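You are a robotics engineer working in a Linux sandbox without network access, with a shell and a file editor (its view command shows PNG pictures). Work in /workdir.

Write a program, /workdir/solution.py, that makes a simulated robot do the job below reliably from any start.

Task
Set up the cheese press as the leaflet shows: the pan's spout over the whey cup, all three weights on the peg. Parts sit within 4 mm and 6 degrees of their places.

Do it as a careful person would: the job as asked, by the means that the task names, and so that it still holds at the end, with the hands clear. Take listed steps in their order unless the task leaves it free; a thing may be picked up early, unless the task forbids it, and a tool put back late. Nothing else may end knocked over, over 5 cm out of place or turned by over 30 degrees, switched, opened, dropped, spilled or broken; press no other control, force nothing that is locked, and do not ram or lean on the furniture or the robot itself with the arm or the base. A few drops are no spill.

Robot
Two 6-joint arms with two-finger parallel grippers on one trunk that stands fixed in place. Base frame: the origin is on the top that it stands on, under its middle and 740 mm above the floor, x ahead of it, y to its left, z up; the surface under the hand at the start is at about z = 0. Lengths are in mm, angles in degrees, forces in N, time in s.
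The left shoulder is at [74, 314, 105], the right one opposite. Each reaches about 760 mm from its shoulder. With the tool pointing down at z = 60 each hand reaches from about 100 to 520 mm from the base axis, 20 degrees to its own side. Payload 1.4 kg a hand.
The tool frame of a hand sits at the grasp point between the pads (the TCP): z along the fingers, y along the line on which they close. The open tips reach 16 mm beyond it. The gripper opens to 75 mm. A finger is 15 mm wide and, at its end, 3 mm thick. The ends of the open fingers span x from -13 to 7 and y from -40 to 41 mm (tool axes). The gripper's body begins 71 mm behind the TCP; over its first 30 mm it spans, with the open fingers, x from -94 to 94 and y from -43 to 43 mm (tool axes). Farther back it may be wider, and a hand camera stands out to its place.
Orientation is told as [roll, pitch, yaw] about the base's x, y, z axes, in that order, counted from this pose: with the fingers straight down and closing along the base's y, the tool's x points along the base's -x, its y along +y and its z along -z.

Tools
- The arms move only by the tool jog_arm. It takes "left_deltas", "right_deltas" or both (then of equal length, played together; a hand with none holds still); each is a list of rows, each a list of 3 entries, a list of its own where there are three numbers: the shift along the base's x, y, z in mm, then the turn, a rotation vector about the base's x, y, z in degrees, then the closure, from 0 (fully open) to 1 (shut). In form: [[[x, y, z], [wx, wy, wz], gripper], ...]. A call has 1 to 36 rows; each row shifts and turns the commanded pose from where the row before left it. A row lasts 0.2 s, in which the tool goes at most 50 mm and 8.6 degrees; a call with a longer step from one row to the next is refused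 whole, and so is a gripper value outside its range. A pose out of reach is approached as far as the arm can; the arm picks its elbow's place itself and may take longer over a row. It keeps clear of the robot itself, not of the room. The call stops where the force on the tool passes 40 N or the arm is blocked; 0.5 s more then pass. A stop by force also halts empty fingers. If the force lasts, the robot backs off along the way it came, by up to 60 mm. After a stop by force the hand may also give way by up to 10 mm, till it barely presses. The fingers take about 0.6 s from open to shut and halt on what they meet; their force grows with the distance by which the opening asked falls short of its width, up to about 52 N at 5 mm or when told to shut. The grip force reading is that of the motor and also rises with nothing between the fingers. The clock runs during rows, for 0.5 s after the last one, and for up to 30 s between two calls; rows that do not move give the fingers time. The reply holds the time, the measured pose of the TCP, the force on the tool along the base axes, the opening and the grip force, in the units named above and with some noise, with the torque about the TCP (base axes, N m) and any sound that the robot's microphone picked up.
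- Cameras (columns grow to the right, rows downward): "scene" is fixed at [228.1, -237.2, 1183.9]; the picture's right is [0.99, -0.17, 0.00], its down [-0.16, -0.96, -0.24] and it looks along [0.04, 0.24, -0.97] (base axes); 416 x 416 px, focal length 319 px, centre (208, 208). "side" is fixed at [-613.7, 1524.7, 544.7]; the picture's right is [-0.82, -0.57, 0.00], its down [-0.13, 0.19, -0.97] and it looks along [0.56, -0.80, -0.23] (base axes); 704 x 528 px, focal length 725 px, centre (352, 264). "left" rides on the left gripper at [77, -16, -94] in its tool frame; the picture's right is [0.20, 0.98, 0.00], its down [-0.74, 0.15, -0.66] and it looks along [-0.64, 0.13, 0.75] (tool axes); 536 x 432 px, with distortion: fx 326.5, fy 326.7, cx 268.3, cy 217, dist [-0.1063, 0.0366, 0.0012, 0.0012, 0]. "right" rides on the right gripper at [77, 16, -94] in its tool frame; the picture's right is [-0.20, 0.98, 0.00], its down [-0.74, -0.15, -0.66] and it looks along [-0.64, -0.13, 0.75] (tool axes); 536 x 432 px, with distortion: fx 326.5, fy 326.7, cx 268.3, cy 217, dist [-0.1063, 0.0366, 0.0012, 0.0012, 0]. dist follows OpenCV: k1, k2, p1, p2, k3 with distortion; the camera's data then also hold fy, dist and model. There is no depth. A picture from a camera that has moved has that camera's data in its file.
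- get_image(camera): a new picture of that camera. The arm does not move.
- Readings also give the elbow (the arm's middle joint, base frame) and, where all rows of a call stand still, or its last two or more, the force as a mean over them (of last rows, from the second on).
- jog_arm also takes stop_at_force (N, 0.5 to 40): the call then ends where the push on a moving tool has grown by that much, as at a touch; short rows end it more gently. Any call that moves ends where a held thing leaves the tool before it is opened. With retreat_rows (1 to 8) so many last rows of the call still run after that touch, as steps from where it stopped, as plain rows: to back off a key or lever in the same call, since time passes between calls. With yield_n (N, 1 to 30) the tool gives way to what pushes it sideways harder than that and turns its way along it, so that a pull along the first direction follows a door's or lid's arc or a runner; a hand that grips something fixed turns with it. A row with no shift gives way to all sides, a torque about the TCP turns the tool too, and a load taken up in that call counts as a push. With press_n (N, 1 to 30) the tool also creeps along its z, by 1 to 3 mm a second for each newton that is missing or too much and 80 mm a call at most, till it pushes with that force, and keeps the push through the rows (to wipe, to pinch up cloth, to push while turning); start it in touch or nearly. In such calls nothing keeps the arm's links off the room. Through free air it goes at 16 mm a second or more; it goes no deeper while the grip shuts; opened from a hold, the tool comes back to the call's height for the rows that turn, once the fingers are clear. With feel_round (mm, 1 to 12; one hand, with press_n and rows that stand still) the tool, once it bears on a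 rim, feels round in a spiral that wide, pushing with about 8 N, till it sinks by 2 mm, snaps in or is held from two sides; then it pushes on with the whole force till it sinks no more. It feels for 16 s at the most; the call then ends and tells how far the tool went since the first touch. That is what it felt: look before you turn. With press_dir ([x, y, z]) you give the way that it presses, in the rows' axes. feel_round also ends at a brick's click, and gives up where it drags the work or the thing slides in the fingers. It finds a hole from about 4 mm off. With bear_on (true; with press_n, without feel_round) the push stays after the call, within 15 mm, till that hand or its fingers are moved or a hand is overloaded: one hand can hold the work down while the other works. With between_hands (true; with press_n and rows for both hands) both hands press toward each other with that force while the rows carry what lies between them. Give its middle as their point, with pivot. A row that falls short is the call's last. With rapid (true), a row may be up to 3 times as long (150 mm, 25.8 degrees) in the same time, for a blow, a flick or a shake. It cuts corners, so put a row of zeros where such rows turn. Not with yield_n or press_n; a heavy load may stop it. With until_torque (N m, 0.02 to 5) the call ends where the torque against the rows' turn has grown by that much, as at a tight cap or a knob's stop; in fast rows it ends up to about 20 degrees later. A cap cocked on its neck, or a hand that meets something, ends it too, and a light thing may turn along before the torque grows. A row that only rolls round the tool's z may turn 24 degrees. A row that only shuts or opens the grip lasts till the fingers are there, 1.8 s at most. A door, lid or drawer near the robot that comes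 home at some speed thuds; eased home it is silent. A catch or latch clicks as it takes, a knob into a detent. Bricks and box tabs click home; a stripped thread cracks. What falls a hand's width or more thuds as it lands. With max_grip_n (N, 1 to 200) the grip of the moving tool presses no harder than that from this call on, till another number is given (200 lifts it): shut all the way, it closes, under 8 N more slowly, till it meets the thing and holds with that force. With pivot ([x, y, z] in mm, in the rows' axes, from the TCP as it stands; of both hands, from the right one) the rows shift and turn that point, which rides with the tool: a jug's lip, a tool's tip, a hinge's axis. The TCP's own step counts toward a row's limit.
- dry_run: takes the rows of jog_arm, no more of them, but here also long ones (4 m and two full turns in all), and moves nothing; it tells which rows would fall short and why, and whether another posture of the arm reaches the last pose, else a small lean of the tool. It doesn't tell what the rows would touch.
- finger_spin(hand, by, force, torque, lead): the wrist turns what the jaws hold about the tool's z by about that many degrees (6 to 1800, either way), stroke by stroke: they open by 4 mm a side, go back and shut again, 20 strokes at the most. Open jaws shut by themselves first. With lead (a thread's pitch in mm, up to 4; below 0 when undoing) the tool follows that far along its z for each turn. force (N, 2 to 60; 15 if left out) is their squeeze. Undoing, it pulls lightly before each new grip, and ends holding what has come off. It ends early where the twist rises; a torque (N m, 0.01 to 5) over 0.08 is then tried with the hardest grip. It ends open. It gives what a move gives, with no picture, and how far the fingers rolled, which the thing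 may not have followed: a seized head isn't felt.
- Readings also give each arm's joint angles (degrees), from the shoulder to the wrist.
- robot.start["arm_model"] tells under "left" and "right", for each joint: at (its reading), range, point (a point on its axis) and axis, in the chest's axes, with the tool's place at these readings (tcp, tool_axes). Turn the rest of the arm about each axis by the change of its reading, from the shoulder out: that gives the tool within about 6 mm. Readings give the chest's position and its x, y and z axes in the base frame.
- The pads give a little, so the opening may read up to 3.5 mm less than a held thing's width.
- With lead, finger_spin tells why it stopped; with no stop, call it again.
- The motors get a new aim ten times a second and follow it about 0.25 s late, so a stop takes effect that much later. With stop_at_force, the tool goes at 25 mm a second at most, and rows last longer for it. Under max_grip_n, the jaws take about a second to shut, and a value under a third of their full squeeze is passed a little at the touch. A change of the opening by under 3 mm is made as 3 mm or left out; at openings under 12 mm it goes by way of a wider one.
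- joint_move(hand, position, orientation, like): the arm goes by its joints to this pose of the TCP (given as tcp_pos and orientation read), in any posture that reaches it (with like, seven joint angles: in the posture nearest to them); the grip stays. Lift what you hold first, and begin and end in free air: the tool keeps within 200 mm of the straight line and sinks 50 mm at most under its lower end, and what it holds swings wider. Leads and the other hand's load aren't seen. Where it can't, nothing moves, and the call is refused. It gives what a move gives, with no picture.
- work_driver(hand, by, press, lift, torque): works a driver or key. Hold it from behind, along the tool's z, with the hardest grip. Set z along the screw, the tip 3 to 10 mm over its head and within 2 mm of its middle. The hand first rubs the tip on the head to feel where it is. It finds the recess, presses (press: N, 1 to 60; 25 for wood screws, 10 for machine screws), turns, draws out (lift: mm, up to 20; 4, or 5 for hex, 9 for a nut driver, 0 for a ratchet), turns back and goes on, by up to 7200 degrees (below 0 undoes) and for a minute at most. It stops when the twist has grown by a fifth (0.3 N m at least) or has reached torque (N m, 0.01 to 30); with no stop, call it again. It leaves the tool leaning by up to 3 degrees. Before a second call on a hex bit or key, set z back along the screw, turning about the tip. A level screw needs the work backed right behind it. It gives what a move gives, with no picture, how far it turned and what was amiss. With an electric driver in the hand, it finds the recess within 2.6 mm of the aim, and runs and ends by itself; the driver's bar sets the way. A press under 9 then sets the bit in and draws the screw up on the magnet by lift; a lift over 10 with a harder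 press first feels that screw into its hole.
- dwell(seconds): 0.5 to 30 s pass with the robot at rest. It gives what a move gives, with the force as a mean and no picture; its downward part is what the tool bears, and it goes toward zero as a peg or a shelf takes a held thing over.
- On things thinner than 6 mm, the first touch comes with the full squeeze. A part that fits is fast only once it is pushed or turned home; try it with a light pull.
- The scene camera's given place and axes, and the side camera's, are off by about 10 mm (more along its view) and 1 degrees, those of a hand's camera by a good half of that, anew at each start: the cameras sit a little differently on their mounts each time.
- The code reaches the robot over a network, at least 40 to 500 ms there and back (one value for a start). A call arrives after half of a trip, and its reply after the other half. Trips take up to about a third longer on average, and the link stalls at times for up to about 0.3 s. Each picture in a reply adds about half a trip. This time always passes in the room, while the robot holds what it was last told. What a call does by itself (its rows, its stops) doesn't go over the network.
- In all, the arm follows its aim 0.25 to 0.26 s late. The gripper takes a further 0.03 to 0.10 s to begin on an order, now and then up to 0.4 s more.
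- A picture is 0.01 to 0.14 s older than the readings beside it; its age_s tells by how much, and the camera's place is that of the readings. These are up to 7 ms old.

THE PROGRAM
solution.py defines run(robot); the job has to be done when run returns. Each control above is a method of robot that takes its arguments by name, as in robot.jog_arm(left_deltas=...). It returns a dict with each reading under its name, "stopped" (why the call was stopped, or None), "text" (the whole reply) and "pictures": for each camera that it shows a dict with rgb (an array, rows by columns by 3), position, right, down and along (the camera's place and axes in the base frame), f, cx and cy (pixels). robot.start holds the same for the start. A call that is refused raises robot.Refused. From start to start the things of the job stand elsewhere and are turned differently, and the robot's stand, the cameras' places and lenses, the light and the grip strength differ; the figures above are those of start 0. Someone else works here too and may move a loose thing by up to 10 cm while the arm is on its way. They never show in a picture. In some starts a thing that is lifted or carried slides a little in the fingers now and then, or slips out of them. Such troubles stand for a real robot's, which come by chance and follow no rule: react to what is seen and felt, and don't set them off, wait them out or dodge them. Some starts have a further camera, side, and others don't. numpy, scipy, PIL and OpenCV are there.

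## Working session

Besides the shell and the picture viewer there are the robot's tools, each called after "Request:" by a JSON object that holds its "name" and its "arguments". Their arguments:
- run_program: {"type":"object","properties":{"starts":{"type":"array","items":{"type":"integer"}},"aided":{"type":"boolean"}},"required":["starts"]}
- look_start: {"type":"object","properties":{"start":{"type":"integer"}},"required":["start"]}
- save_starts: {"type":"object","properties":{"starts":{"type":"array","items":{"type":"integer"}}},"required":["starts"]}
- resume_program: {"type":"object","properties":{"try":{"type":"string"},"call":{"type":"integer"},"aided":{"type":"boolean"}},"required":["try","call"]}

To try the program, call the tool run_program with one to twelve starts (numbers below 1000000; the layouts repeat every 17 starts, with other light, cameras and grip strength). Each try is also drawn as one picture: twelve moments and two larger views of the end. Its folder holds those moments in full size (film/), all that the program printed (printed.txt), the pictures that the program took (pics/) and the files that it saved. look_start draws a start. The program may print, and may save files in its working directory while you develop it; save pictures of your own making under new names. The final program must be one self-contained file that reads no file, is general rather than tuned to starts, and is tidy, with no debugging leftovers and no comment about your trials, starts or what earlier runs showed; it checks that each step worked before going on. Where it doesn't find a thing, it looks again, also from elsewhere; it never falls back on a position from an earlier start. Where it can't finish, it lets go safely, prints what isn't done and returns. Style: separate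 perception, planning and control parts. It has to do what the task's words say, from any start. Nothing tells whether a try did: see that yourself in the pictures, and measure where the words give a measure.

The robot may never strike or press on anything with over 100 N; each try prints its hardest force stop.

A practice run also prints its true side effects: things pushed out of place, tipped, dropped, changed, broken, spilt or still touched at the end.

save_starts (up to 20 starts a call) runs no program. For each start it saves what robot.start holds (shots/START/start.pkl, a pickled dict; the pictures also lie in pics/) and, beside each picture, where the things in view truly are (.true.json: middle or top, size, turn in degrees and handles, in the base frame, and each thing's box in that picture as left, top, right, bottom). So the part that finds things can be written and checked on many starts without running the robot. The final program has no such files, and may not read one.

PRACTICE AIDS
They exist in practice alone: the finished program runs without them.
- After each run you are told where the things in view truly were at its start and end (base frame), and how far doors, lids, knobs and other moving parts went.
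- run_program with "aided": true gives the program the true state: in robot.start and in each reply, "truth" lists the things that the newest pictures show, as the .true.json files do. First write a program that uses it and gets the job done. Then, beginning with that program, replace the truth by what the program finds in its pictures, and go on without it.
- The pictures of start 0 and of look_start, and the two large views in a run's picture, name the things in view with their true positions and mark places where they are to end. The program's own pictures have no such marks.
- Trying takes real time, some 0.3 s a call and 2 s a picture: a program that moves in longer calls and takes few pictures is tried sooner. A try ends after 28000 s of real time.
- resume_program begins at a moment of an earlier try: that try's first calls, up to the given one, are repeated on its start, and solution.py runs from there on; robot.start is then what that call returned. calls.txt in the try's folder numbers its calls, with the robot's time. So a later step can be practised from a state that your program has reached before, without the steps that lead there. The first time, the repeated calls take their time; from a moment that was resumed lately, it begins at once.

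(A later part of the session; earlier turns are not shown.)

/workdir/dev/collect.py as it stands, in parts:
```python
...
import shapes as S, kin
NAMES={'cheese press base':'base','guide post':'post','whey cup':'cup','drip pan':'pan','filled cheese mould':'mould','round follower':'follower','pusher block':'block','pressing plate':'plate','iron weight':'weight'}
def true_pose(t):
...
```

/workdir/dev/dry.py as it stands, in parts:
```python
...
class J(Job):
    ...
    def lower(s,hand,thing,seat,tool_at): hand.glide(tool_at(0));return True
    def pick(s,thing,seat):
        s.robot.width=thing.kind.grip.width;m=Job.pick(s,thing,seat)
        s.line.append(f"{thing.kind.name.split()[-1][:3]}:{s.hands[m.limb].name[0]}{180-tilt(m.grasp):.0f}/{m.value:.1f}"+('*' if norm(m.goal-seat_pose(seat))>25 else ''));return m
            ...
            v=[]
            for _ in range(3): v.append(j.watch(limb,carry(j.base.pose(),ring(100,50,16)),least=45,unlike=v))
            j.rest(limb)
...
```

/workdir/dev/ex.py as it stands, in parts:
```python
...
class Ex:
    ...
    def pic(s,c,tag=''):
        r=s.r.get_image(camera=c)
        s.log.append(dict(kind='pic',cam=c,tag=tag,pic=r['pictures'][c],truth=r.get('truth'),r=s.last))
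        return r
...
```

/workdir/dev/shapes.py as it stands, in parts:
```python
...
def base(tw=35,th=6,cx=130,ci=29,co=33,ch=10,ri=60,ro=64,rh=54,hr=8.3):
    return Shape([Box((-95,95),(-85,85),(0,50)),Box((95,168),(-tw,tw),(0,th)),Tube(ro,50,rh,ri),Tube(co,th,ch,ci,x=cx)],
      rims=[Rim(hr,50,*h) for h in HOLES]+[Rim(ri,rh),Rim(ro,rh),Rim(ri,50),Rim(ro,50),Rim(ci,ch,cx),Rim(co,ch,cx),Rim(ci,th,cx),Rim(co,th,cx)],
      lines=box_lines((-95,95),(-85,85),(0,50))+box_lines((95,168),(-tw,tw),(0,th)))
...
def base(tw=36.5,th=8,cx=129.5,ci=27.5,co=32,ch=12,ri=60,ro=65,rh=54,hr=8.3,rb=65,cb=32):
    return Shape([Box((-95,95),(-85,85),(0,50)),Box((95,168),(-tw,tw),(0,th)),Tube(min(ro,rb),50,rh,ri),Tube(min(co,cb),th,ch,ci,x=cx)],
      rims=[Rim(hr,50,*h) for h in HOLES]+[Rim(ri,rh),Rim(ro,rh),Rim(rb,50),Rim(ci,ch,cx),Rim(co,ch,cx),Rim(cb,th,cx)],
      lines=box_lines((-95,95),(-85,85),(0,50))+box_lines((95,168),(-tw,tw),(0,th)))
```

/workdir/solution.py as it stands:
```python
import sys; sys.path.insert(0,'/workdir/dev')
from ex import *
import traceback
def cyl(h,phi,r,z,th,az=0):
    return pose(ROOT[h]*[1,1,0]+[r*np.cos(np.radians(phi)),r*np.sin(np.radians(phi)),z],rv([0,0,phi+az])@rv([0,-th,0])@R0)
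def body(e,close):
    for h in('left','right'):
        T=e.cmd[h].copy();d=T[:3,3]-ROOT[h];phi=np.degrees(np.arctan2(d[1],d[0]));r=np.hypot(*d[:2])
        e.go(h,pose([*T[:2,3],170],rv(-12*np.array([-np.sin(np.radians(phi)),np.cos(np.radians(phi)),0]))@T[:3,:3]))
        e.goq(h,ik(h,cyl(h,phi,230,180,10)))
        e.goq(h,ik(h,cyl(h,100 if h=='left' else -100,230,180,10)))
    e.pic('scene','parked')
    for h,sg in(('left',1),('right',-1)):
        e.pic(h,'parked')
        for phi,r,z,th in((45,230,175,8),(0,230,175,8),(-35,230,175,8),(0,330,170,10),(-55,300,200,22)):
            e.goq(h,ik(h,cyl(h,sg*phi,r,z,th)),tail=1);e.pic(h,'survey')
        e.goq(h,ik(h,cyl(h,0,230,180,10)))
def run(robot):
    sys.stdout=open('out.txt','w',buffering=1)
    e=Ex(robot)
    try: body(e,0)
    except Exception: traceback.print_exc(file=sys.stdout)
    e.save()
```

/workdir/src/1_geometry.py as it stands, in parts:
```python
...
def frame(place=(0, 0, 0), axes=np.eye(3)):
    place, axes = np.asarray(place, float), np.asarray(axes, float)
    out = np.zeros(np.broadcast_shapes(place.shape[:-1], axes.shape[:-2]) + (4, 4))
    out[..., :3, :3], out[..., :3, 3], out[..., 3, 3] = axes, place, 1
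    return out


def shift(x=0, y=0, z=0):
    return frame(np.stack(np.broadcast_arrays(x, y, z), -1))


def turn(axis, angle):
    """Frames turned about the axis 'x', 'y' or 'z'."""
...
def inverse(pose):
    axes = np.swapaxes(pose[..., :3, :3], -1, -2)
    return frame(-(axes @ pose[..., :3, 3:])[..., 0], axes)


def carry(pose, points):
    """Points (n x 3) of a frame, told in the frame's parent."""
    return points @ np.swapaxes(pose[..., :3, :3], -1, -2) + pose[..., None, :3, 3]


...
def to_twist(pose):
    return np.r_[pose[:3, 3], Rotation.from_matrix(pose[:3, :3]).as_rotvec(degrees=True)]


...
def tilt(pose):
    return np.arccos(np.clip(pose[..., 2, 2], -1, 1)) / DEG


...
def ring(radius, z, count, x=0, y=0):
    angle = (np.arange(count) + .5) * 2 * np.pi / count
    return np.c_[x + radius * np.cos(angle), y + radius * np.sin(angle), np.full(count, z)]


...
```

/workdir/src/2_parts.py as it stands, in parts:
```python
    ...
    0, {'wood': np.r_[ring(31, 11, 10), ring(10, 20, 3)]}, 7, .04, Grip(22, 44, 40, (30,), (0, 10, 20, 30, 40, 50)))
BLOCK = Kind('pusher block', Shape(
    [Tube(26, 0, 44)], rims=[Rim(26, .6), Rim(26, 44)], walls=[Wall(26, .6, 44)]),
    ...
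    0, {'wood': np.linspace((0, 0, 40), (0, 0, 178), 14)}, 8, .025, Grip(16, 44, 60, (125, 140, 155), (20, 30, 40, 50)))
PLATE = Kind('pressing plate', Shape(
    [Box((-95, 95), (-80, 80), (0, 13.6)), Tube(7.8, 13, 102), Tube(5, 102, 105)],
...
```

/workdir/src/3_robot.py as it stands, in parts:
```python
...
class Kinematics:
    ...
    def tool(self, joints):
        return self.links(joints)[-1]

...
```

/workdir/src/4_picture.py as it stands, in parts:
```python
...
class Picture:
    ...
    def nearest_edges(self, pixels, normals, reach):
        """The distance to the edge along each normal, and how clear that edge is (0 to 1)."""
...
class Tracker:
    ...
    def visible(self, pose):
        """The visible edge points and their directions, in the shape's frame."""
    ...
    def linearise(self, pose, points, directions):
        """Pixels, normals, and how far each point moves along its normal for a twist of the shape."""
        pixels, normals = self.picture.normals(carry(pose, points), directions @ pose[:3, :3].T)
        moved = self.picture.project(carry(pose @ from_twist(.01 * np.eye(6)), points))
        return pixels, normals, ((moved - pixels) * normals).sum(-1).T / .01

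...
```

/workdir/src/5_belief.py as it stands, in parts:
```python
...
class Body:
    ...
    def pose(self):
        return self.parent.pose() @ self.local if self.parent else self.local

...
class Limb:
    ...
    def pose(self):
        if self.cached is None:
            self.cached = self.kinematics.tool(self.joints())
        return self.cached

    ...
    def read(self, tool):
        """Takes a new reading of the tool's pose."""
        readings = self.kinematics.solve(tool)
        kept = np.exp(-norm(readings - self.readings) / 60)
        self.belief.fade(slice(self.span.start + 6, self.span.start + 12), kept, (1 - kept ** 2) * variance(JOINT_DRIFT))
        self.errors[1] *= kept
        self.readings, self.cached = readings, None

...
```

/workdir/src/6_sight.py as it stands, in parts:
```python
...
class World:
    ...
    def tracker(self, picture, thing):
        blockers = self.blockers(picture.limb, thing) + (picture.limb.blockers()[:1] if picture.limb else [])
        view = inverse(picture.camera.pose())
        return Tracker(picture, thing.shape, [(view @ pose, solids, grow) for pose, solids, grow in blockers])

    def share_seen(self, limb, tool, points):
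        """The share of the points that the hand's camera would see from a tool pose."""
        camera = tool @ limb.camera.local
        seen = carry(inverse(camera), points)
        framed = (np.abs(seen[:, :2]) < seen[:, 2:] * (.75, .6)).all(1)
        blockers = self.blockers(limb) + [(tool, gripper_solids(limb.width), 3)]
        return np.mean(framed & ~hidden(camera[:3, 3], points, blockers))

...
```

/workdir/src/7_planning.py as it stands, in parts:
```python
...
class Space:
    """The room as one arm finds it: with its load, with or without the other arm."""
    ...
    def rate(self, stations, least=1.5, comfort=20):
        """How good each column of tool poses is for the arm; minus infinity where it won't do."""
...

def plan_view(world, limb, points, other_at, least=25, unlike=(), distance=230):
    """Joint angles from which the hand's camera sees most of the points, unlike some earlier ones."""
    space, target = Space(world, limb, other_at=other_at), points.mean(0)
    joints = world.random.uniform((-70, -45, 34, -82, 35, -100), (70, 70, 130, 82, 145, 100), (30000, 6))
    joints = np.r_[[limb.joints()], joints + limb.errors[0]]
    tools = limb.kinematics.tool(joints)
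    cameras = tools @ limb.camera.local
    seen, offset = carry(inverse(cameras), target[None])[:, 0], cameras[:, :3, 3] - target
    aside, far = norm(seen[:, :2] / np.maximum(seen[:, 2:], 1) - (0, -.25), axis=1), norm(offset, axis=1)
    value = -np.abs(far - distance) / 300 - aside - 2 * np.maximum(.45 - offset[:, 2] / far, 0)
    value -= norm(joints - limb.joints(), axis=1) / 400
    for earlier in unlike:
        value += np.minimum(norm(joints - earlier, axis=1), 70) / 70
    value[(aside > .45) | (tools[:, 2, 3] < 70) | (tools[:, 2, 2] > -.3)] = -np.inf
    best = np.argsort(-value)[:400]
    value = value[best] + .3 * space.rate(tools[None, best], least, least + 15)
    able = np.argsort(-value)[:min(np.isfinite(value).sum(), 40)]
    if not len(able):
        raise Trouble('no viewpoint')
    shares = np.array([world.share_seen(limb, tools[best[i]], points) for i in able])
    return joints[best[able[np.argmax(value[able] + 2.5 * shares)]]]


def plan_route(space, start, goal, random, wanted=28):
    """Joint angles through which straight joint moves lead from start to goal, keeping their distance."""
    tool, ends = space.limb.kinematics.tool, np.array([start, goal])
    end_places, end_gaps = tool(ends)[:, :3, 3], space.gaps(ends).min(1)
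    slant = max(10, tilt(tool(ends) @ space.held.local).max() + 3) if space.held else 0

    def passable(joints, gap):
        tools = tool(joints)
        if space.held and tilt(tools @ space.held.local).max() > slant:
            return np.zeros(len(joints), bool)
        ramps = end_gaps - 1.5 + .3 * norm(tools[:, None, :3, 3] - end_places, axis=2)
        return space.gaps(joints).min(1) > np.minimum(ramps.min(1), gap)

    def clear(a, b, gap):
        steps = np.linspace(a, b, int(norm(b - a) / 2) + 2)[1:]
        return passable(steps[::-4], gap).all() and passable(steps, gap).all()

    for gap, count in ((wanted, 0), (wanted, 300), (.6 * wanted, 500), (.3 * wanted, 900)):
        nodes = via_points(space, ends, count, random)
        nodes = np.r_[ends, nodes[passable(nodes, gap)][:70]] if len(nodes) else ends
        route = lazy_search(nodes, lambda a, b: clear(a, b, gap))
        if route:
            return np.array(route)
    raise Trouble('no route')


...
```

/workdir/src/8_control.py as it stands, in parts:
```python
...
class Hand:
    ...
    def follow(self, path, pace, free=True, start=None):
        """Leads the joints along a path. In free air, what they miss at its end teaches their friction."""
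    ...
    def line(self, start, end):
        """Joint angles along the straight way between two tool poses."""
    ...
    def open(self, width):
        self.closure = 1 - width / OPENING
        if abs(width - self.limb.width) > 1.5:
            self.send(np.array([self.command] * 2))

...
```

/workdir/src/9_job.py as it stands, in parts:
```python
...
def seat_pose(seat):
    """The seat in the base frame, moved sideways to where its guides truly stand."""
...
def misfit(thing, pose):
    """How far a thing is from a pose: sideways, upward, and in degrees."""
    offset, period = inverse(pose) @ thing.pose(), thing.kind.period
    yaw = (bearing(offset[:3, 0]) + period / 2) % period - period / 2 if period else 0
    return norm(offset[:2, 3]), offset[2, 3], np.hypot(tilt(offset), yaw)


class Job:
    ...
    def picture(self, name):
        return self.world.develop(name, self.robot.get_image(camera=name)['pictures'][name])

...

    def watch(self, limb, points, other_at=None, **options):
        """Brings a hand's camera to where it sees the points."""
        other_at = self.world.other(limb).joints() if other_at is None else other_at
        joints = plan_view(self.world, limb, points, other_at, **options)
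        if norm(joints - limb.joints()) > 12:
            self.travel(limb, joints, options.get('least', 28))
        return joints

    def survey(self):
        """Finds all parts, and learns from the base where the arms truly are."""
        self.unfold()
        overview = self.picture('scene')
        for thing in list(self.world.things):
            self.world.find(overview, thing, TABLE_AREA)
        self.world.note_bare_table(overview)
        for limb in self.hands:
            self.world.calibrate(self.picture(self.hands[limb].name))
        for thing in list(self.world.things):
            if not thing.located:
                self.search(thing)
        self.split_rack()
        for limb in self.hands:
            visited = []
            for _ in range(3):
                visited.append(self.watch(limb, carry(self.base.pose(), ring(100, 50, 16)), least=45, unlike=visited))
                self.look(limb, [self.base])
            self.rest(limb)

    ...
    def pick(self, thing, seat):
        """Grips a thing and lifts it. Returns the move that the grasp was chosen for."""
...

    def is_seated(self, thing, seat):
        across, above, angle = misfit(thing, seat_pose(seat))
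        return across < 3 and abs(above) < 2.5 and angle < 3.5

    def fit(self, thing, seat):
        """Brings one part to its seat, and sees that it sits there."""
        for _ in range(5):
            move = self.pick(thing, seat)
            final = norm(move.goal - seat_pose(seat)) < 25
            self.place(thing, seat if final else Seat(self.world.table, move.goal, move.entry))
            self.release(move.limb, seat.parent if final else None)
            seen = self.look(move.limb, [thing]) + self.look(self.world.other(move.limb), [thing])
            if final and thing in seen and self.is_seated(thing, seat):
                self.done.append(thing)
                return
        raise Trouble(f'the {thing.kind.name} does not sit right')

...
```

```bash
cd /workdir && python3 - <<'E'
s=open('src/7_planning.py').read()
a=s.index('def plan_view');b=s.index('def plan_route')
s=s[:a]+'''def plan_view(world, limb, points, other_at, least=25, unlike=(), distance=230):
    """Joint angles from which the hand's camera sees most of the points, unlike some earlier ones."""
    space, target = Space(world, limb, other_at=other_at), points.mean(0)
    joints = world.random.uniform((-70, -45, 34, -82, 28, -112), (85, 75, 140, 82, 152, 112), (40000, 6))
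    joints = np.r_[[limb.joints()], joints + limb.errors[0]]
    tools = limb.kinematics.tool(joints)
    cameras = tools @ limb.camera.local
    seen, offset = carry(inverse(cameras), target[None])[:, 0], cameras[:, :3, 3] - target
    aside, far = norm(seen[:, :2] / np.maximum(seen[:, 2:], 1) - (0, -.25), axis=1), norm(offset, axis=1)
    value = -np.abs(far - distance) / 300 - aside - 2 * np.maximum(.45 - offset[:, 2] / far, 0)
    value -= norm(joints - limb.joints(), axis=1) / 400
    for earlier in unlike:
        value += np.minimum(norm(joints - earlier, axis=1), 70) / 70
    framing = np.flatnonzero((aside < .5) & (tools[:, 2, 3] > 70) & (tools[:, 2, 2] < -.2))
    views = []
    for batch in np.array_split(framing[np.argsort(-value[framing])], len(framing) // 200 + 1):
        rating = space.rate(tools[None, batch], least, least + 15)
        for i, rated in list(zip(batch[rating > -np.inf], rating[rating > -np.inf]))[:25]:
            share = world.share_seen(limb, tools[i], points)
            views += [(value[i] + .3 * rated + 2.5 * share, i)] * (share > .15)
        if len(views) >= 15:
            break
    return [joints[i] for _, i in sorted(views, reverse=True)]


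'''+s[b:]
s=s.replace('"""Joint angles from which the hand\'s camera sees most of the points, unlike some earlier ones."""','"""Joint angles, best first, from which the hand\'s camera sees the points, unlike earlier ones."""').replace('plan_view(','plan_views(').replace('* (share > .15)','* int(share > .15)')
open('src/7_planning.py','w').write(s)
s=open('src/9_job.py').read()
a=s.index('    def watch');b=s.index('    def survey')
s=s[:a]+'''    def watch(self, limb, points, other_at=None, least=25, **options):
        """Brings a hand's camera to where it sees the points. Returns whether it got there."""
        other = self.world.other(limb)
        other_at = other.joints() if other_at is None else other_at
        for joints in plan_views(self.world, limb, points, other_at, least, **options)[:3]:
            try:
                space = Space(self.world, limb, other_at=other.joints())
                route = plan_route(space, limb.joints(), joints, self.world.random, least + 3)
            except Trouble:
                continue
            if norm(joints - limb.joints()) > 1:
                self.hands[limb].follow(route[1:], FAST)
            return True
        return False

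'''+s[b:]
s=s.replace('''                visited.append(self.watch(limb, carry(self.base.pose(), ring(100, 50, 16)), least=45, unlike=visited))
''','''                self.watch(limb, carry(self.base.pose(), ring(100, 50, 16)), least=45, unlike=visited, distance=280)
                visited.append(limb.joints())
''')
open('src/9_job.py','w').write(s)
s=open('dev/dry.py').read()
s=s.replace("for _ in range(3): v.append(j.watch(limb,carry(j.base.pose(),ring(100,50,16)),least=45,unlike=v))","for _ in range(3): j.watch(limb,carry(j.base.pose(),ring(100,50,16)),least=45,unlike=v,distance=280);v.append(limb.joints())")
s=s.replace("    def pick(s,","    def watch(s,limb,points,*a,**k):\n        ok=Job.watch(s,limb,points,*a,**k);d=norm(limb.camera.pose()[:3,3]-points.mean(0))\n        if not ok or d>380: s.line.append(f'[{d:.0f}]' if ok else '[blind]')\n    def pick(s,")
open('dev/dry.py','w').write(s)
E
(python3 dev/dry.py 3 5 6 > tmp/d1.txt 2>&1 & python3 dev/dry.py 7 16 0 > tmp/d2.txt 2>&1; wait); cat tmp/d1.txt tmp/d2.txt; cat dev/ex.py | head -60; ls runs/009_start34; head -c 1500 shots/0/pics/000_scene.true.json
```

```text
3 cpu56 sim504 calls210 cup:r30/0.2 pan:l20/1.2 mou:r10/0.8* mou:l10/2.5 fol:r50/1.8 blo:r50/1.0 pos:l40/2.2 pos:l50/2.2 [417] pos:l50/2.3 pos:l40/2.3 [384] pla:l40/2.0 [391] wei:l35/1.3 wei:l40/1.8 wei:l35/1.7
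5 cpu47 sim472 calls194 [390] cup:r40/1.1 pan:l40/1.5 mou:r40/2.3 fol:r50/1.8 blo:r50/1.2 pos:l40/2.2 pos:l40/2.2 pos:l50/2.2 pos:l40/2.3 pla:l40/2.2 wei:l40/1.3 wei:l40/1.8 wei:l35/1.5
6 cpu54 sim477 calls194 cup:r20/1.9 pan:r20/1.4 mou:r30/2.4 fol:r30/2.3 blo:r40/1.6 pos:l30/2.2 pos:l40/2.2 pos:l50/2.2 pos:l30/2.4 pla:l40/2.3 wei:l35/1.1 wei:l40/1.5 wei:l40/1.4
7 cpu75 sim476 calls195 cup:r10/1.9 [blind] pan:l40/1.4 mou:r20/2.4 fol:r30/2.3 blo:r30/1.6 pos:l30/2.2 pos:l30/2.2 pos:l40/2.2 [382] pos:l30/2.4 pla:l40/2.2 wei:l35/1.0 wei:l40/1.6 wei:l40/1.6
16 cpu62 sim475 calls195 cup:r20/2.3 pan:l20/1.3 mou:r30/2.4 fol:r30/2.2 blo:r30/1.5 pos:l30/2.2 pos:l40/2.2 pos:l50/2.2 pos:l30/2.4 [393] pla:l40/1.9 wei:l40/1.3 wei:l40/1.6 wei:l35/0.9
0 cpu36 sim456 calls191 cup:r30/1.7 pan:r20/1.5 mou:r30/2.4 fol:r30/2.3 blo:r30/1.6 pos:l30/2.2 pos:l40/2.2 pos:l50/2.2 pos:l30/2.3 [416] pla:l40/2.3 wei:l40/1.3 wei:l45/1.2 wei:l35/0.6
import numpy as np, pickle, time
from kin import *
np.set_printoptions(precision=2,suppress=True,linewidth=160)
class Ex:
    def __init__(s,robot):
        s.r=robot; s.last=robot.start; s.log=[]
        s.cmd={h:rT(robot.start,h) for h in('left','right')}; s.g={'left':0,'right':0}
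    def rows(s,h,Ts,g=None,tail=0):
        if g is not None: s.g[h]=g
        out=[];A=s.cmd[h]
        for T in Ts:
            out.append([list(T[:3,3]-A[:3,3]),list(logr(T[:3,:3]@A[:3,:3].T)),s.g[h]]);A=T
        s.cmd[h]=A
        return out+[[[0,0,0],[0,0,0],s.g[h]]]*tail
    def send(s,h,rows,**k):
        for i in range(0,len(rows),36):
            r=s.r.jog_arm(**{h+'_deltas':rows[i:i+36]},**k)
        s.last=r; r.pop('truth',None)
        s.log.append(dict(kind='move',hand=h,cmd=s.cmd[h].copy(),r=r))
        extra=[l for l in r['text'].split('\n') if not l.startswith(('left_','right_','chest','time_s')) and 'joints allow' not in l]
        if extra or r['stopped']: print('   !',r['stopped'],extra)
        return r
    def goq(s,h,q,g=None,tail=0,**k):
        q0=ik(h,s.cmd[h]);q=np.array(q,float);assert margin(q)>0,q
        n=1
        while True:
            Ts=[fk(h,q0+(q-q0)*i/n) for i in range(n+1)]
            if all(np.linalg.norm(a[:3,3]-b[:3,3])<40 and np.linalg.norm(logr(a[:3,:3]@b[:3,:3].T))<7.5 for a,b in zip(Ts,Ts[1:])):break
            n+=1
        return s.send(h,s.rows(h,Ts[1:],g,tail),**k)
    def go(s,h,T,g=None,step=30,tail=0,**k):
        A=s.cmd[h];d=T[:3,3]-A[:3,3];w=logr(T[:3,:3]@A[:3,:3].T)
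        n=int(max(np.linalg.norm(d)/step,np.linalg.norm(w)/7))+1
        Ts=[pose(A[:3,3]+d*i/n,rv(w*i/n)@A[:3,:3]) for i in range(1,n+1)]
        m=min(margin(ik(h,t)) for t in Ts); assert m>0,(m,T)
        return s.send(h,s.rows(h,Ts,g,tail),**k)
    def pic(s,c,tag=''):
        r=s.r.get_image(camera=c)
        s.log.append(dict(kind='pic',cam=c,tag=tag,pic=r['pictures'][c],truth=r.get('truth'),r=s.last))
        return r
    def save(s): pickle.dump(s.log,open('log.pkl','wb'))
def aim(h,target,dist,az,el,roll=0):
    """tool pose whose camera looks at target from azimuth az / depression el"""
    d=np.array([np.cos(np.radians(az))*np.cos(np.radians(el)),np.sin(np.radians(az))*np.cos(np.radians(el)),-np.sin(np.radians(el))])
    R=rv([0,0,az])@rv([0,el-50,0])@R0
    c=np.array(target)-d*dist
    return pose(c-R@[77,0,-94],R)
calls.txt
film
film.png
log.pkl
out.txt
pics
printed.txt
solution.py
{"time_s": 0.0, "things": [{"name": "cheese press base", "centre": [297.0, 138.0, 27.0], "size": [263.0, 170.0, 54.0], "yaw": -8.0, "tilt": 0, "foot_top_z": [0.0, 54.0], "box": [169, 163, 240, 210]}, {"name": "guide post", "centre": [504.0, 553.0, 101.0], "size": [16.0, 16.0, 185.0], "yaw": -90.0, "tilt": 0, "foot_top_z": [8.0, 193.0], "box": [238, 55, 247, 85]}, {"name": "guide post", "centre": [504.0, 498.0, 101.0], "size": [16.0, 16.0, 185.0], "yaw": -90.0, "tilt": 0, "foot_top_z": [8.0, 193.0], "box": [240, 68, 250, 97]}, {"name": "guide post", "centre": [504.0, 443.0, 101.0], "size": [16.0, 16.0, 185.0], "yaw": -90.0, "tilt": 0, "foot_top_z": [8.0, 193.0], "box": [243, 81, 253, 109]}, {"name": "guide post", "centre": [504.0, 388.0, 101.0], "size": [16.0, 16.0, 185.0], "yaw": -90.0, "tilt": 0, "foot_top_z": [8.0, 193.0], "box": [245, 94, 256, 122]}, {"name": "whey cup", "centre":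 [231.0, -482.0, 28.0], "size": [55.0, 55.0, 40.0], "yaw": -23.0, "tilt": 0, "foot_top_z": [8.0, 48.0], "box": [205, 357, 223, 377]}, {"name": "drip pan", "centre": [267.0, -210.0, 18.0], "size": [170.0, 117.0, 20.0], "yaw": -114.0, "tilt": 5, "foot_top_z": [-2.0, 37.0], "box": [197, 257, 230, 298]}, {"name": "filled cheese mould", "centre": [429.0, -242.0, 48.0], "size": [88.0, 88.0, 80.0], "yaw": -159.0, "tilt": 0, "foot_top_z": [8.0, 88.0], "box": [245, 269, 275, 296]}, {"name": "round follower", "centre": [430.0, -395.0, 27.0], "size": [78.0, 78.0, 37.0], "yaw": -90.0, "tilt": 0, "foot_top_z":
```

```bash
cd /workdir && df -h . | tail -1 && head -12 runs/009_start34/calls.txt | cut -c1-200 && ls runs/009_start34/pics | head -8 && du -sh runs/009_start34/pics && cat runs/009_start34/printed.txt | head; python3 - <<'E'
import pickle
L=pickle.load(open('/workdir/runs/009_start34/log.pkl','rb'))
m=[l for l in L if l['kind']=='move'][0];print(m['r']['text']);print(m['r'].keys())
p=[l for l in L if l['kind']=='pic'][1];print({k:v for k,v in p['pic'].items() if k!='rgb'});print(p['truth'][:2])
E
```

```text
/dev/vda        252G  2.0G   80G   3% /
1 1.0 s jog_arm
2 3.1 s jog_arm
3 5.1 s jog_arm
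4 6.2 s jog_arm
5 7.4 s jog_arm
6 10.8 s jog_arm
7 10.9 s get_image
8 11.1 s get_image
9 13.6 s jog_arm
10 13.7 s get_image
11 16.1 s jog_arm
12 16.2 s get_image
000_left.json
000_left.png
000_right.json
000_right.png
000_scene.json
000_scene.png
000_side.json
000_side.png
5.7M	runs/009_start34/pics
time_s: 1.0
left_tcp_pos: [226.7, 508.4, 165.0]
left_orientation: [8.8, -7.8, -0.4]
left_ft_force: [-1.9, 0.4, -2.2]
left_ft_torque: [0.02, -0.13, -0.07]
left_grip_width: 74.9
left_finger_force: 0.0
left_joint angles: [-44.3, -4.8, 0.0, 99.8, 73.3, 90.8, -44.2]
left_elbow: [58.9, 298.9, 367.9]
right_tcp_pos: [399.3, -294.4, 121.1]
right_orientation: [0.7, 1.0, 0.0]
right_ft_force: [0.7, -0.7, -0.6]
right_ft_torque: [-0.02, 0.03, -0.02]
right_grip_width: 74.9
right_finger_force: 0.1
right_joint angles: [0.6, 26.0, 0.0, 73.5, 81.4, 89.3, 0.6]
right_elbow: [196.0, -299.1, 341.9]
left joints allow a turn about the tool's z of: [70.0, -170.0]
chest position: [-0.0, -0.1, 105.1]
chest axes: [[1.0, 0.0, 0.0], [0.0, 1.0, 0.0], [0.0, 0.0, 1.0]]
dict_keys(['stopped', 'text', 'time_s', 'left_tcp_pos', 'left_orientation', 'left_ft_force', 'left_ft_torque', 'left_grip_width', 'left_finger_force', 'left_joint angles', 'left_elbow', 'right_tcp_pos', 'right_orientation', 'right_ft_force', 'right_ft_torque', 'right_grip_width', 'right_finger_force', 'right_joint angles', 'right_elbow', "left joints allow a turn about the tool's z of", 'chest position', 'chest axes', 'pictures'])
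{'position': array([ 54. , 436.1, 257.1]), 'right': array([-0.9328, -0.359 , -0.0321]), 'down': array([-0.2506,  0.5818,  0.7738]), 'along': array([-0.259 ,  0.7298, -0.6327]), 'f': 326.5, 'cx': 268.3, 'cy': 217.0, 'fy': 326.7, 'dist': array([-0.1063,  0.0366,  0.0012,  0.0012,  0.    ]), 'model': 'radial', 'age_s': 0.052}
[{'name': 'cheese press base', 'centre': [297.0, 138.0, 27.0], 'size': [263.0, 170.0, 54.0], 'yaw': -8.0, 'tilt': 0, 'foot_top_z': [0.0, 54.0]}, {'name': 'guide post', 'centre': [504.0, 553.0, 101.0], 'size': [16.0, 16.0, 185.0], 'yaw': -90.0, 'tilt': 0, 'foot_top_z': [8.0, 193.0]}]
```

```bash
cd /workdir && cat > dev/wrap.py <<'E'


# ---- dev wrapper (never part of the final program) ----
import os, sys, time, pickle, traceback, json, io
np.set_printoptions(precision=1, suppress=True, linewidth=200)
cv2.setNumThreads(1)
_NAMES = {'cheese press base': BASE, 'guide post': POST, 'whey cup': CUP, 'drip pan': PAN, 'filled cheese mould': MOULD,
          'round follower': FOLLOWER, 'pusher block': BLOCK, 'pressing plate': PLATE, 'iron weight': WEIGHT}
_KINDS = [BASE, CUP, PAN, MOULD, FOLLOWER, BLOCK, POST, PLATE, WEIGHT, RACK]
class _D: n = 0; t = 0; truth = None; fits = []; out = None; job = None; pic = None; picn = 0
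def _log(*a):
    print(*a, file=_D.out, flush=True)
def _short(t): return t.kind.name.split()[-1][:3]
class _Robot:
    def __init__(s, r): s._r = r; s.Refused = r.Refused; s.start = r.start
    def __getattr__(s, name):
        f = getattr(s._r, name)
        def call(*a, **k):
            if name == 'get_image': _flush()
            rep = f(*a, **k); _D.n += 1; _D.t = rep.get('time_s', _D.t)
            _D.truth = rep.pop('truth', None) or (None if name == 'get_image' else _D.truth)
            _D.last = rep if name != 'get_image' else getattr(_D, 'last', rep)
            if name != 'get_image':
                extra = [l for l in rep['text'].split('\n') if l and not l.startswith(('left_', 'right_', 'chest', 'time_s', 'truth')) and 'joints allow' not in l]
                if extra or rep['stopped']: _log(f'  #{_D.n} ! {rep["stopped"]} {extra}'[:400])
            return rep
        return call
def _true(t):
    k = _NAMES[t['name']]; off = {'cheese press base': 36.5, 'drip pan': 26.5}.get(t['name'], 0)
    return frame(t['centre']) @ turn('z', t['yaw']) @ shift(-off, 0, -t['size'][2] / 2)
def _err(thing):
    c = [t for t in _D.truth or [] if _NAMES.get(t['name']) is thing.kind]
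    if not c: return ''
    off = {BASE.name: 36.5, PAN.name: 26.5}.get(thing.kind.name, 0)
    mid = lambda t: carry(thing.pose(), np.array([(off, 0, t['size'][2] / 2)]))[0] - t['centre']
    t = min(c, key=lambda t: norm(mid(t))); e = mid(t)
    return f"[{e[0]:.0f},{e[1]:.0f},{e[2]:.0f}|{tilt(thing.pose()):.0f}/{t['tilt']:.0f}]"
def _flush():
    if _D.pic is None: return
    p, n, name = _D.pic; S = 1.5
    im = cv2.resize(np.ascontiguousarray(p.raw[..., ::-1]), None, fx=S, fy=S, interpolation=cv2.INTER_CUBIC)
    for t, T, good in _D.fits:
        P, D = t.visible(T)
        if not len(P): continue
        u, nn, _ = t.linearise(T, P, D); o, c = p.nearest_edges(u, nn, 1.5); w = c / (1 + (o / .9) ** 4)
        for a, b in zip(u, w):
            c = ((a + .5) * S - .5) * 16
            cv2.circle(im, (int(c[0]), int(c[1])), 14, ((0, 255, 0) if good else (255, 255, 0)) if b > .35 else (0, 0, 255), -1, cv2.LINE_AA, 4)
    cv2.putText(im, f'{n} {name}', (4, 22), 0, .8, (0, 255, 255), 2)
    cv2.imwrite(f'ov/{n:03d}.jpg', im, [1, 88]); _D.fits = []; _D.pic = None
def _patch(cls, name):
    def deco(f):
        o = getattr(cls, name); setattr(cls, name, lambda s, *a, **k: f(o, s, *a, **k))
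    return deco
@_patch(World, 'develop')
def _(o, s, name, data):
    p = o(s, name, data); p.raw = np.asarray(data['rgb']); _D.pic = p, _D.n, name
    cv2.imwrite(f'raw/{_D.n:03d}.png', p.raw[..., ::-1]); _snap(f'raw/{_D.n:03d}.pkl', (s, name, {k: v for k, v in data.items() if k != 'rgb'}, _D.truth))
    return p
@_patch(World, 'try_fit')
def _(o, s, picture, thing):
    f = o(s, picture, thing); e = inverse(picture.camera.pose()) @ thing.pose()
    _D.tried = (thing, f, norm((f.pose - e)[:3, 3]), s.tracker(picture, thing)); return f
@_patch(World, 'measure')
def _(o, s, picture, thing, *a, **k):
    _D.tried = None; g = o(s, picture, thing, *a, **k)
    if _D.tried:
        _, f, d, t = _D.tried; _D.fits.append((t, f.pose, g))
        _D.words.append((thing, f"{'' if g else '~'}{_short(thing)}{f.quality * 100:.0f}/{f.points}d{d:.0f}"))
    return g
_D.words = []
@_patch(World, 'observe')
def _(o, s, picture, *a, **k):
    _D.words = []; r = o(s, picture, *a, **k)
    _log(f'  #{_D.n} see {_D.pic[2][0] if _D.pic else "?"}:', ' '.join(w + _err(t) for t, w in _D.words)); return r
@_patch(World, 'find')
def _(o, s, picture, thing, *a, **k):
    r = o(s, picture, thing, *a, **k)
    _log(f'  #{_D.n} find {_short(thing)} {bool(r)} {thing.pose()[:3, 3]} {_err(thing)}')
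    if r: _D.fits.append((s.tracker(picture, thing), inverse(picture.camera.pose()) @ thing.pose(), True))
    return r
@_patch(World, 'calibrate')
def _(o, s, picture):
    r = o(s, picture); _log(f'  #{_D.n} calibrate {r}', to_twist(inverse(picture.limb.told_mount) @ picture.camera.local)); return r
@_patch(Hand, 'follow')
def _(o, s, path, pace, *a, **k):
    before = s.limb.pose()
    try: o(s, path, pace, *a, **k)
    finally:
        T = s.kinematics.tool(path[-1]); m = s.limb.pose()
        _log(f"  #{_D.n} t{_D.t:.0f} mv {s.name[0]} v{pace.shift} n{len(path)} d{norm((T - before)[:3, 3]):.0f} to{T[:3, 3].round().astype(int)} off{(m - T)[:3, 3]} {norm(to_twist(inverse(T) @ m)[3:]):.1f}deg F{np.round(_D.last[s.name + '_ft_force']).astype(int)} dq{(s.limb.joints() - path[-1]).round(2).tolist()}")
for _n in ('open', 'shut'):
    @_patch(Hand, _n)
    def _(o, s, *a, _n=_n, **k):
        r = o(s, *a, **k); _log(f"  #{_D.n} {_n} {s.name[0]} {a} -> w{s.limb.width} f{_D.last[s.name + '_finger_force']}"); return r
for _n in TRACE:
    @_patch(Job, _n)
    def _(o, s, *a, _n=_n, **k):
        _log(f"{_n} {' '.join(_short(x) if isinstance(x, Thing) else s.hands[x].name for x in a if isinstance(x, (Thing, Limb)))} #{_D.n} t{_D.t:.0f}")
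        if _n == 'fit': _snap(f'snap/{_D.n}.pkl', s)
        try: r = o(s, *a, **k)
        except Trouble as e:
            if not hasattr(e, 'told'): e.told = 1; _log(f'TROUBLE in {_n}: {e!r} @{[f.name for f in traceback.extract_tb(e.__traceback__) if f.name[0] not in "_<"]}')
            raise
        if isinstance(r, (bool, np.bool_)): _log(f'  {_n} -> {r}', *([np.array(misfit(a[0], seat_pose(a[1])))] if _n == 'is_seated' else []))
        if isinstance(r, Move): _log(f'  move {s.hands[r.limb].name} value {r.value:.2f} lean {180 - tilt(r.grasp):.0f} grasp {r.grasp[:3, 3]} held {(inverse(a[0].local))[:3, 3]}')
        return r
class _P(pickle.Pickler):
    def persistent_id(s, x):
        if isinstance(x, _Robot): return 'robot'
        if isinstance(x, Kind): return ('kind', x.name)
        if isinstance(x, Shape):
            for k in _KINDS:
                if x is k.shape: return ('shape', k.name)
        if isinstance(x, type) and globals().get(x.__name__) is x: return ('class', x.__name__)
class _U(pickle.Unpickler):
    def persistent_load(s, p):
        if p == 'robot': return s.robot
        if p[0] == 'class': return globals()[p[1]]
        k = next(k for k in _KINDS if k.name == p[1]); return k if p[0] == 'kind' else k.shape
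def _snap(path, x):
    with open(path, 'wb') as f: _P(f).dump(x)
def _load(path, robot=None):
    u = _U(open(path, 'rb')); u.robot = robot; return u.load()
_run = run
def run(robot):
    _D.out = open('out.txt', 'w'); t0 = time.time()
    for d in ('ov', 'raw', 'snap'): os.makedirs(d, exist_ok=True)
    r = _Robot(robot); _D.last = robot.start; _D.truth = robot.start.pop('truth', None)
    try:
        if RESUME:
            _D.n = int(RESUME.split('/')[-1][:-4]); job = _load(RESUME, r); Job.survey = lambda s: None
            Job.__init__ = lambda s, robot: s.__dict__.update(job.__dict__) or [setattr(h, 'robot', robot) for h in s.hands.values()] and None
        _run(r)
    except Exception as e:
        _log(traceback.format_exc()); print('EXC', repr(e)[:100])
    _flush(); _log(f'end #{_D.n} t{_D.t:.0f} real{time.time() - t0:.0f} cpu{time.process_time():.0f}')
E
cat > dev/build.py <<'E'
"""build.py [final] [resume=path]"""
import sys,glob
a=dict(x.split('=') if '=' in x else (x,1) for x in sys.argv[1:])
s=''.join(open(f).read() for f in sorted(glob.glob('/workdir/src/[0-9]*.py'))).rstrip('\n')+'\n'
if 'final' not in a:
    s+=f"\nRESUME = {a.get('resume')!r}\n"+open('/workdir/dev/trace.py').read()+open('/workdir/dev/wrap.py').read()
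compile(s,'solution.py','exec');open('/workdir/solution.py','w').write(s);print(len(s.split('\n')),'lines')
E
echo "TRACE = ['survey', 'fit', 'pick', 'place', 'lower', 'release', 'search', 'watch', 'rest', 'is_seated']" > dev/trace.py
python3 - <<'E'
s=open('/workdir/src/9_job.py').read()
s=s.replace('''        """Brings one part to its seat, and sees that it sits there."""
''','''        """Brings one part to its seat, and sees that it sits there."""
        if thing in self.done:
            return
''')
open('/workdir/src/9_job.py','w').write(s)
E
python3 dev/build.py
```

```text
1822 lines
```

Request:
{"name": "run_program", "arguments": {"starts": [1], "aided": true}}

```text
start 1: the program ran to its end; ended at 115 s after 55 calls; force stops 0; side effects: curd cup is still touched; picture: runs/010_start1/film.png
truly, at the start (base frame, mm): cheese press base middle [395.0, 76.0, 27.0], turned -97.0 degrees; guide post middle [505.0, 550.0, 101.0], turned -90.0 degrees; guide post middle [505.0, 495.0, 101.0], turned -90.0 degrees; guide post middle [505.0, 440.0, 101.0], turned -90.0 degrees; guide post middle [505.0, 385.0, 101.0], turned -90.0 degrees; whey cup middle [210.0, -462.0, 28.0], turned -7.0 degrees; drip pan middle [248.0, -215.0, 18.0], turned -56.0 degrees; filled cheese mould middle [420.0, -280.0, 48.0], turned -90.0 degrees; round follower middle [430.0, -395.0, 27.0], turned -90.0 degrees; pusher block middle [440.0, -530.0, 28.0], turned -143.0 degrees; pressing plate middle [303.0, 447.0, 61.0], turned 3.0 degrees; iron weight middle [290.0, 313.0, 21.0], turned -90.0 degrees; iron weight middle [380.0, 313.0, 21.0], turned -90.0 degrees; iron weight middle [470.0, 313.0, 21.0], turned -90.0 degrees; right press board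 middle [345.0, -365.0, 4.0], turned -90.0 degrees; left press board middle [390.0, 425.0, 17.0], turned -90.0 degrees
truly, at the end (base frame, mm): cheese press base middle [395.0, 76.0, 27.0], turned -97.0 degrees; guide post middle [505.0, 550.0, 101.0], turned -90.0 degrees; guide post middle [505.0, 495.0, 101.0], turned -90.0 degrees; guide post middle [505.0, 440.0, 101.0], turned -90.0 degrees; guide post middle [505.0, 385.0, 101.0], turned -90.0 degrees; whey cup middle [383.0, -16.0, 39.0], turned 136.0 degrees; drip pan middle [248.0, -215.0, 18.0], turned -56.0 degrees; filled cheese mould middle [420.0, -280.0, 48.0], turned -90.0 degrees; round follower middle [430.0, -395.0, 27.0], turned -90.0 degrees; pusher block middle [440.0, -530.0, 28.0], turned -143.0 degrees; pressing plate middle [303.0, 447.0, 61.0], turned 3.0 degrees; iron weight middle [290.0, 313.0, 21.0], turned -90.0 degrees; iron weight middle [380.0, 313.0, 21.0], turned -90.0 degrees; iron weight middle [470.0, 313.0, 21.0], turned -90.0 degrees; cheese press leaflet middle [619.0, 37.0, 133.0], turned -88.0 degrees; feeder board middle [260.0, 20.0, -228.0], turned -90.0 degrees
EXC Stopped('right arm: fell short')
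```

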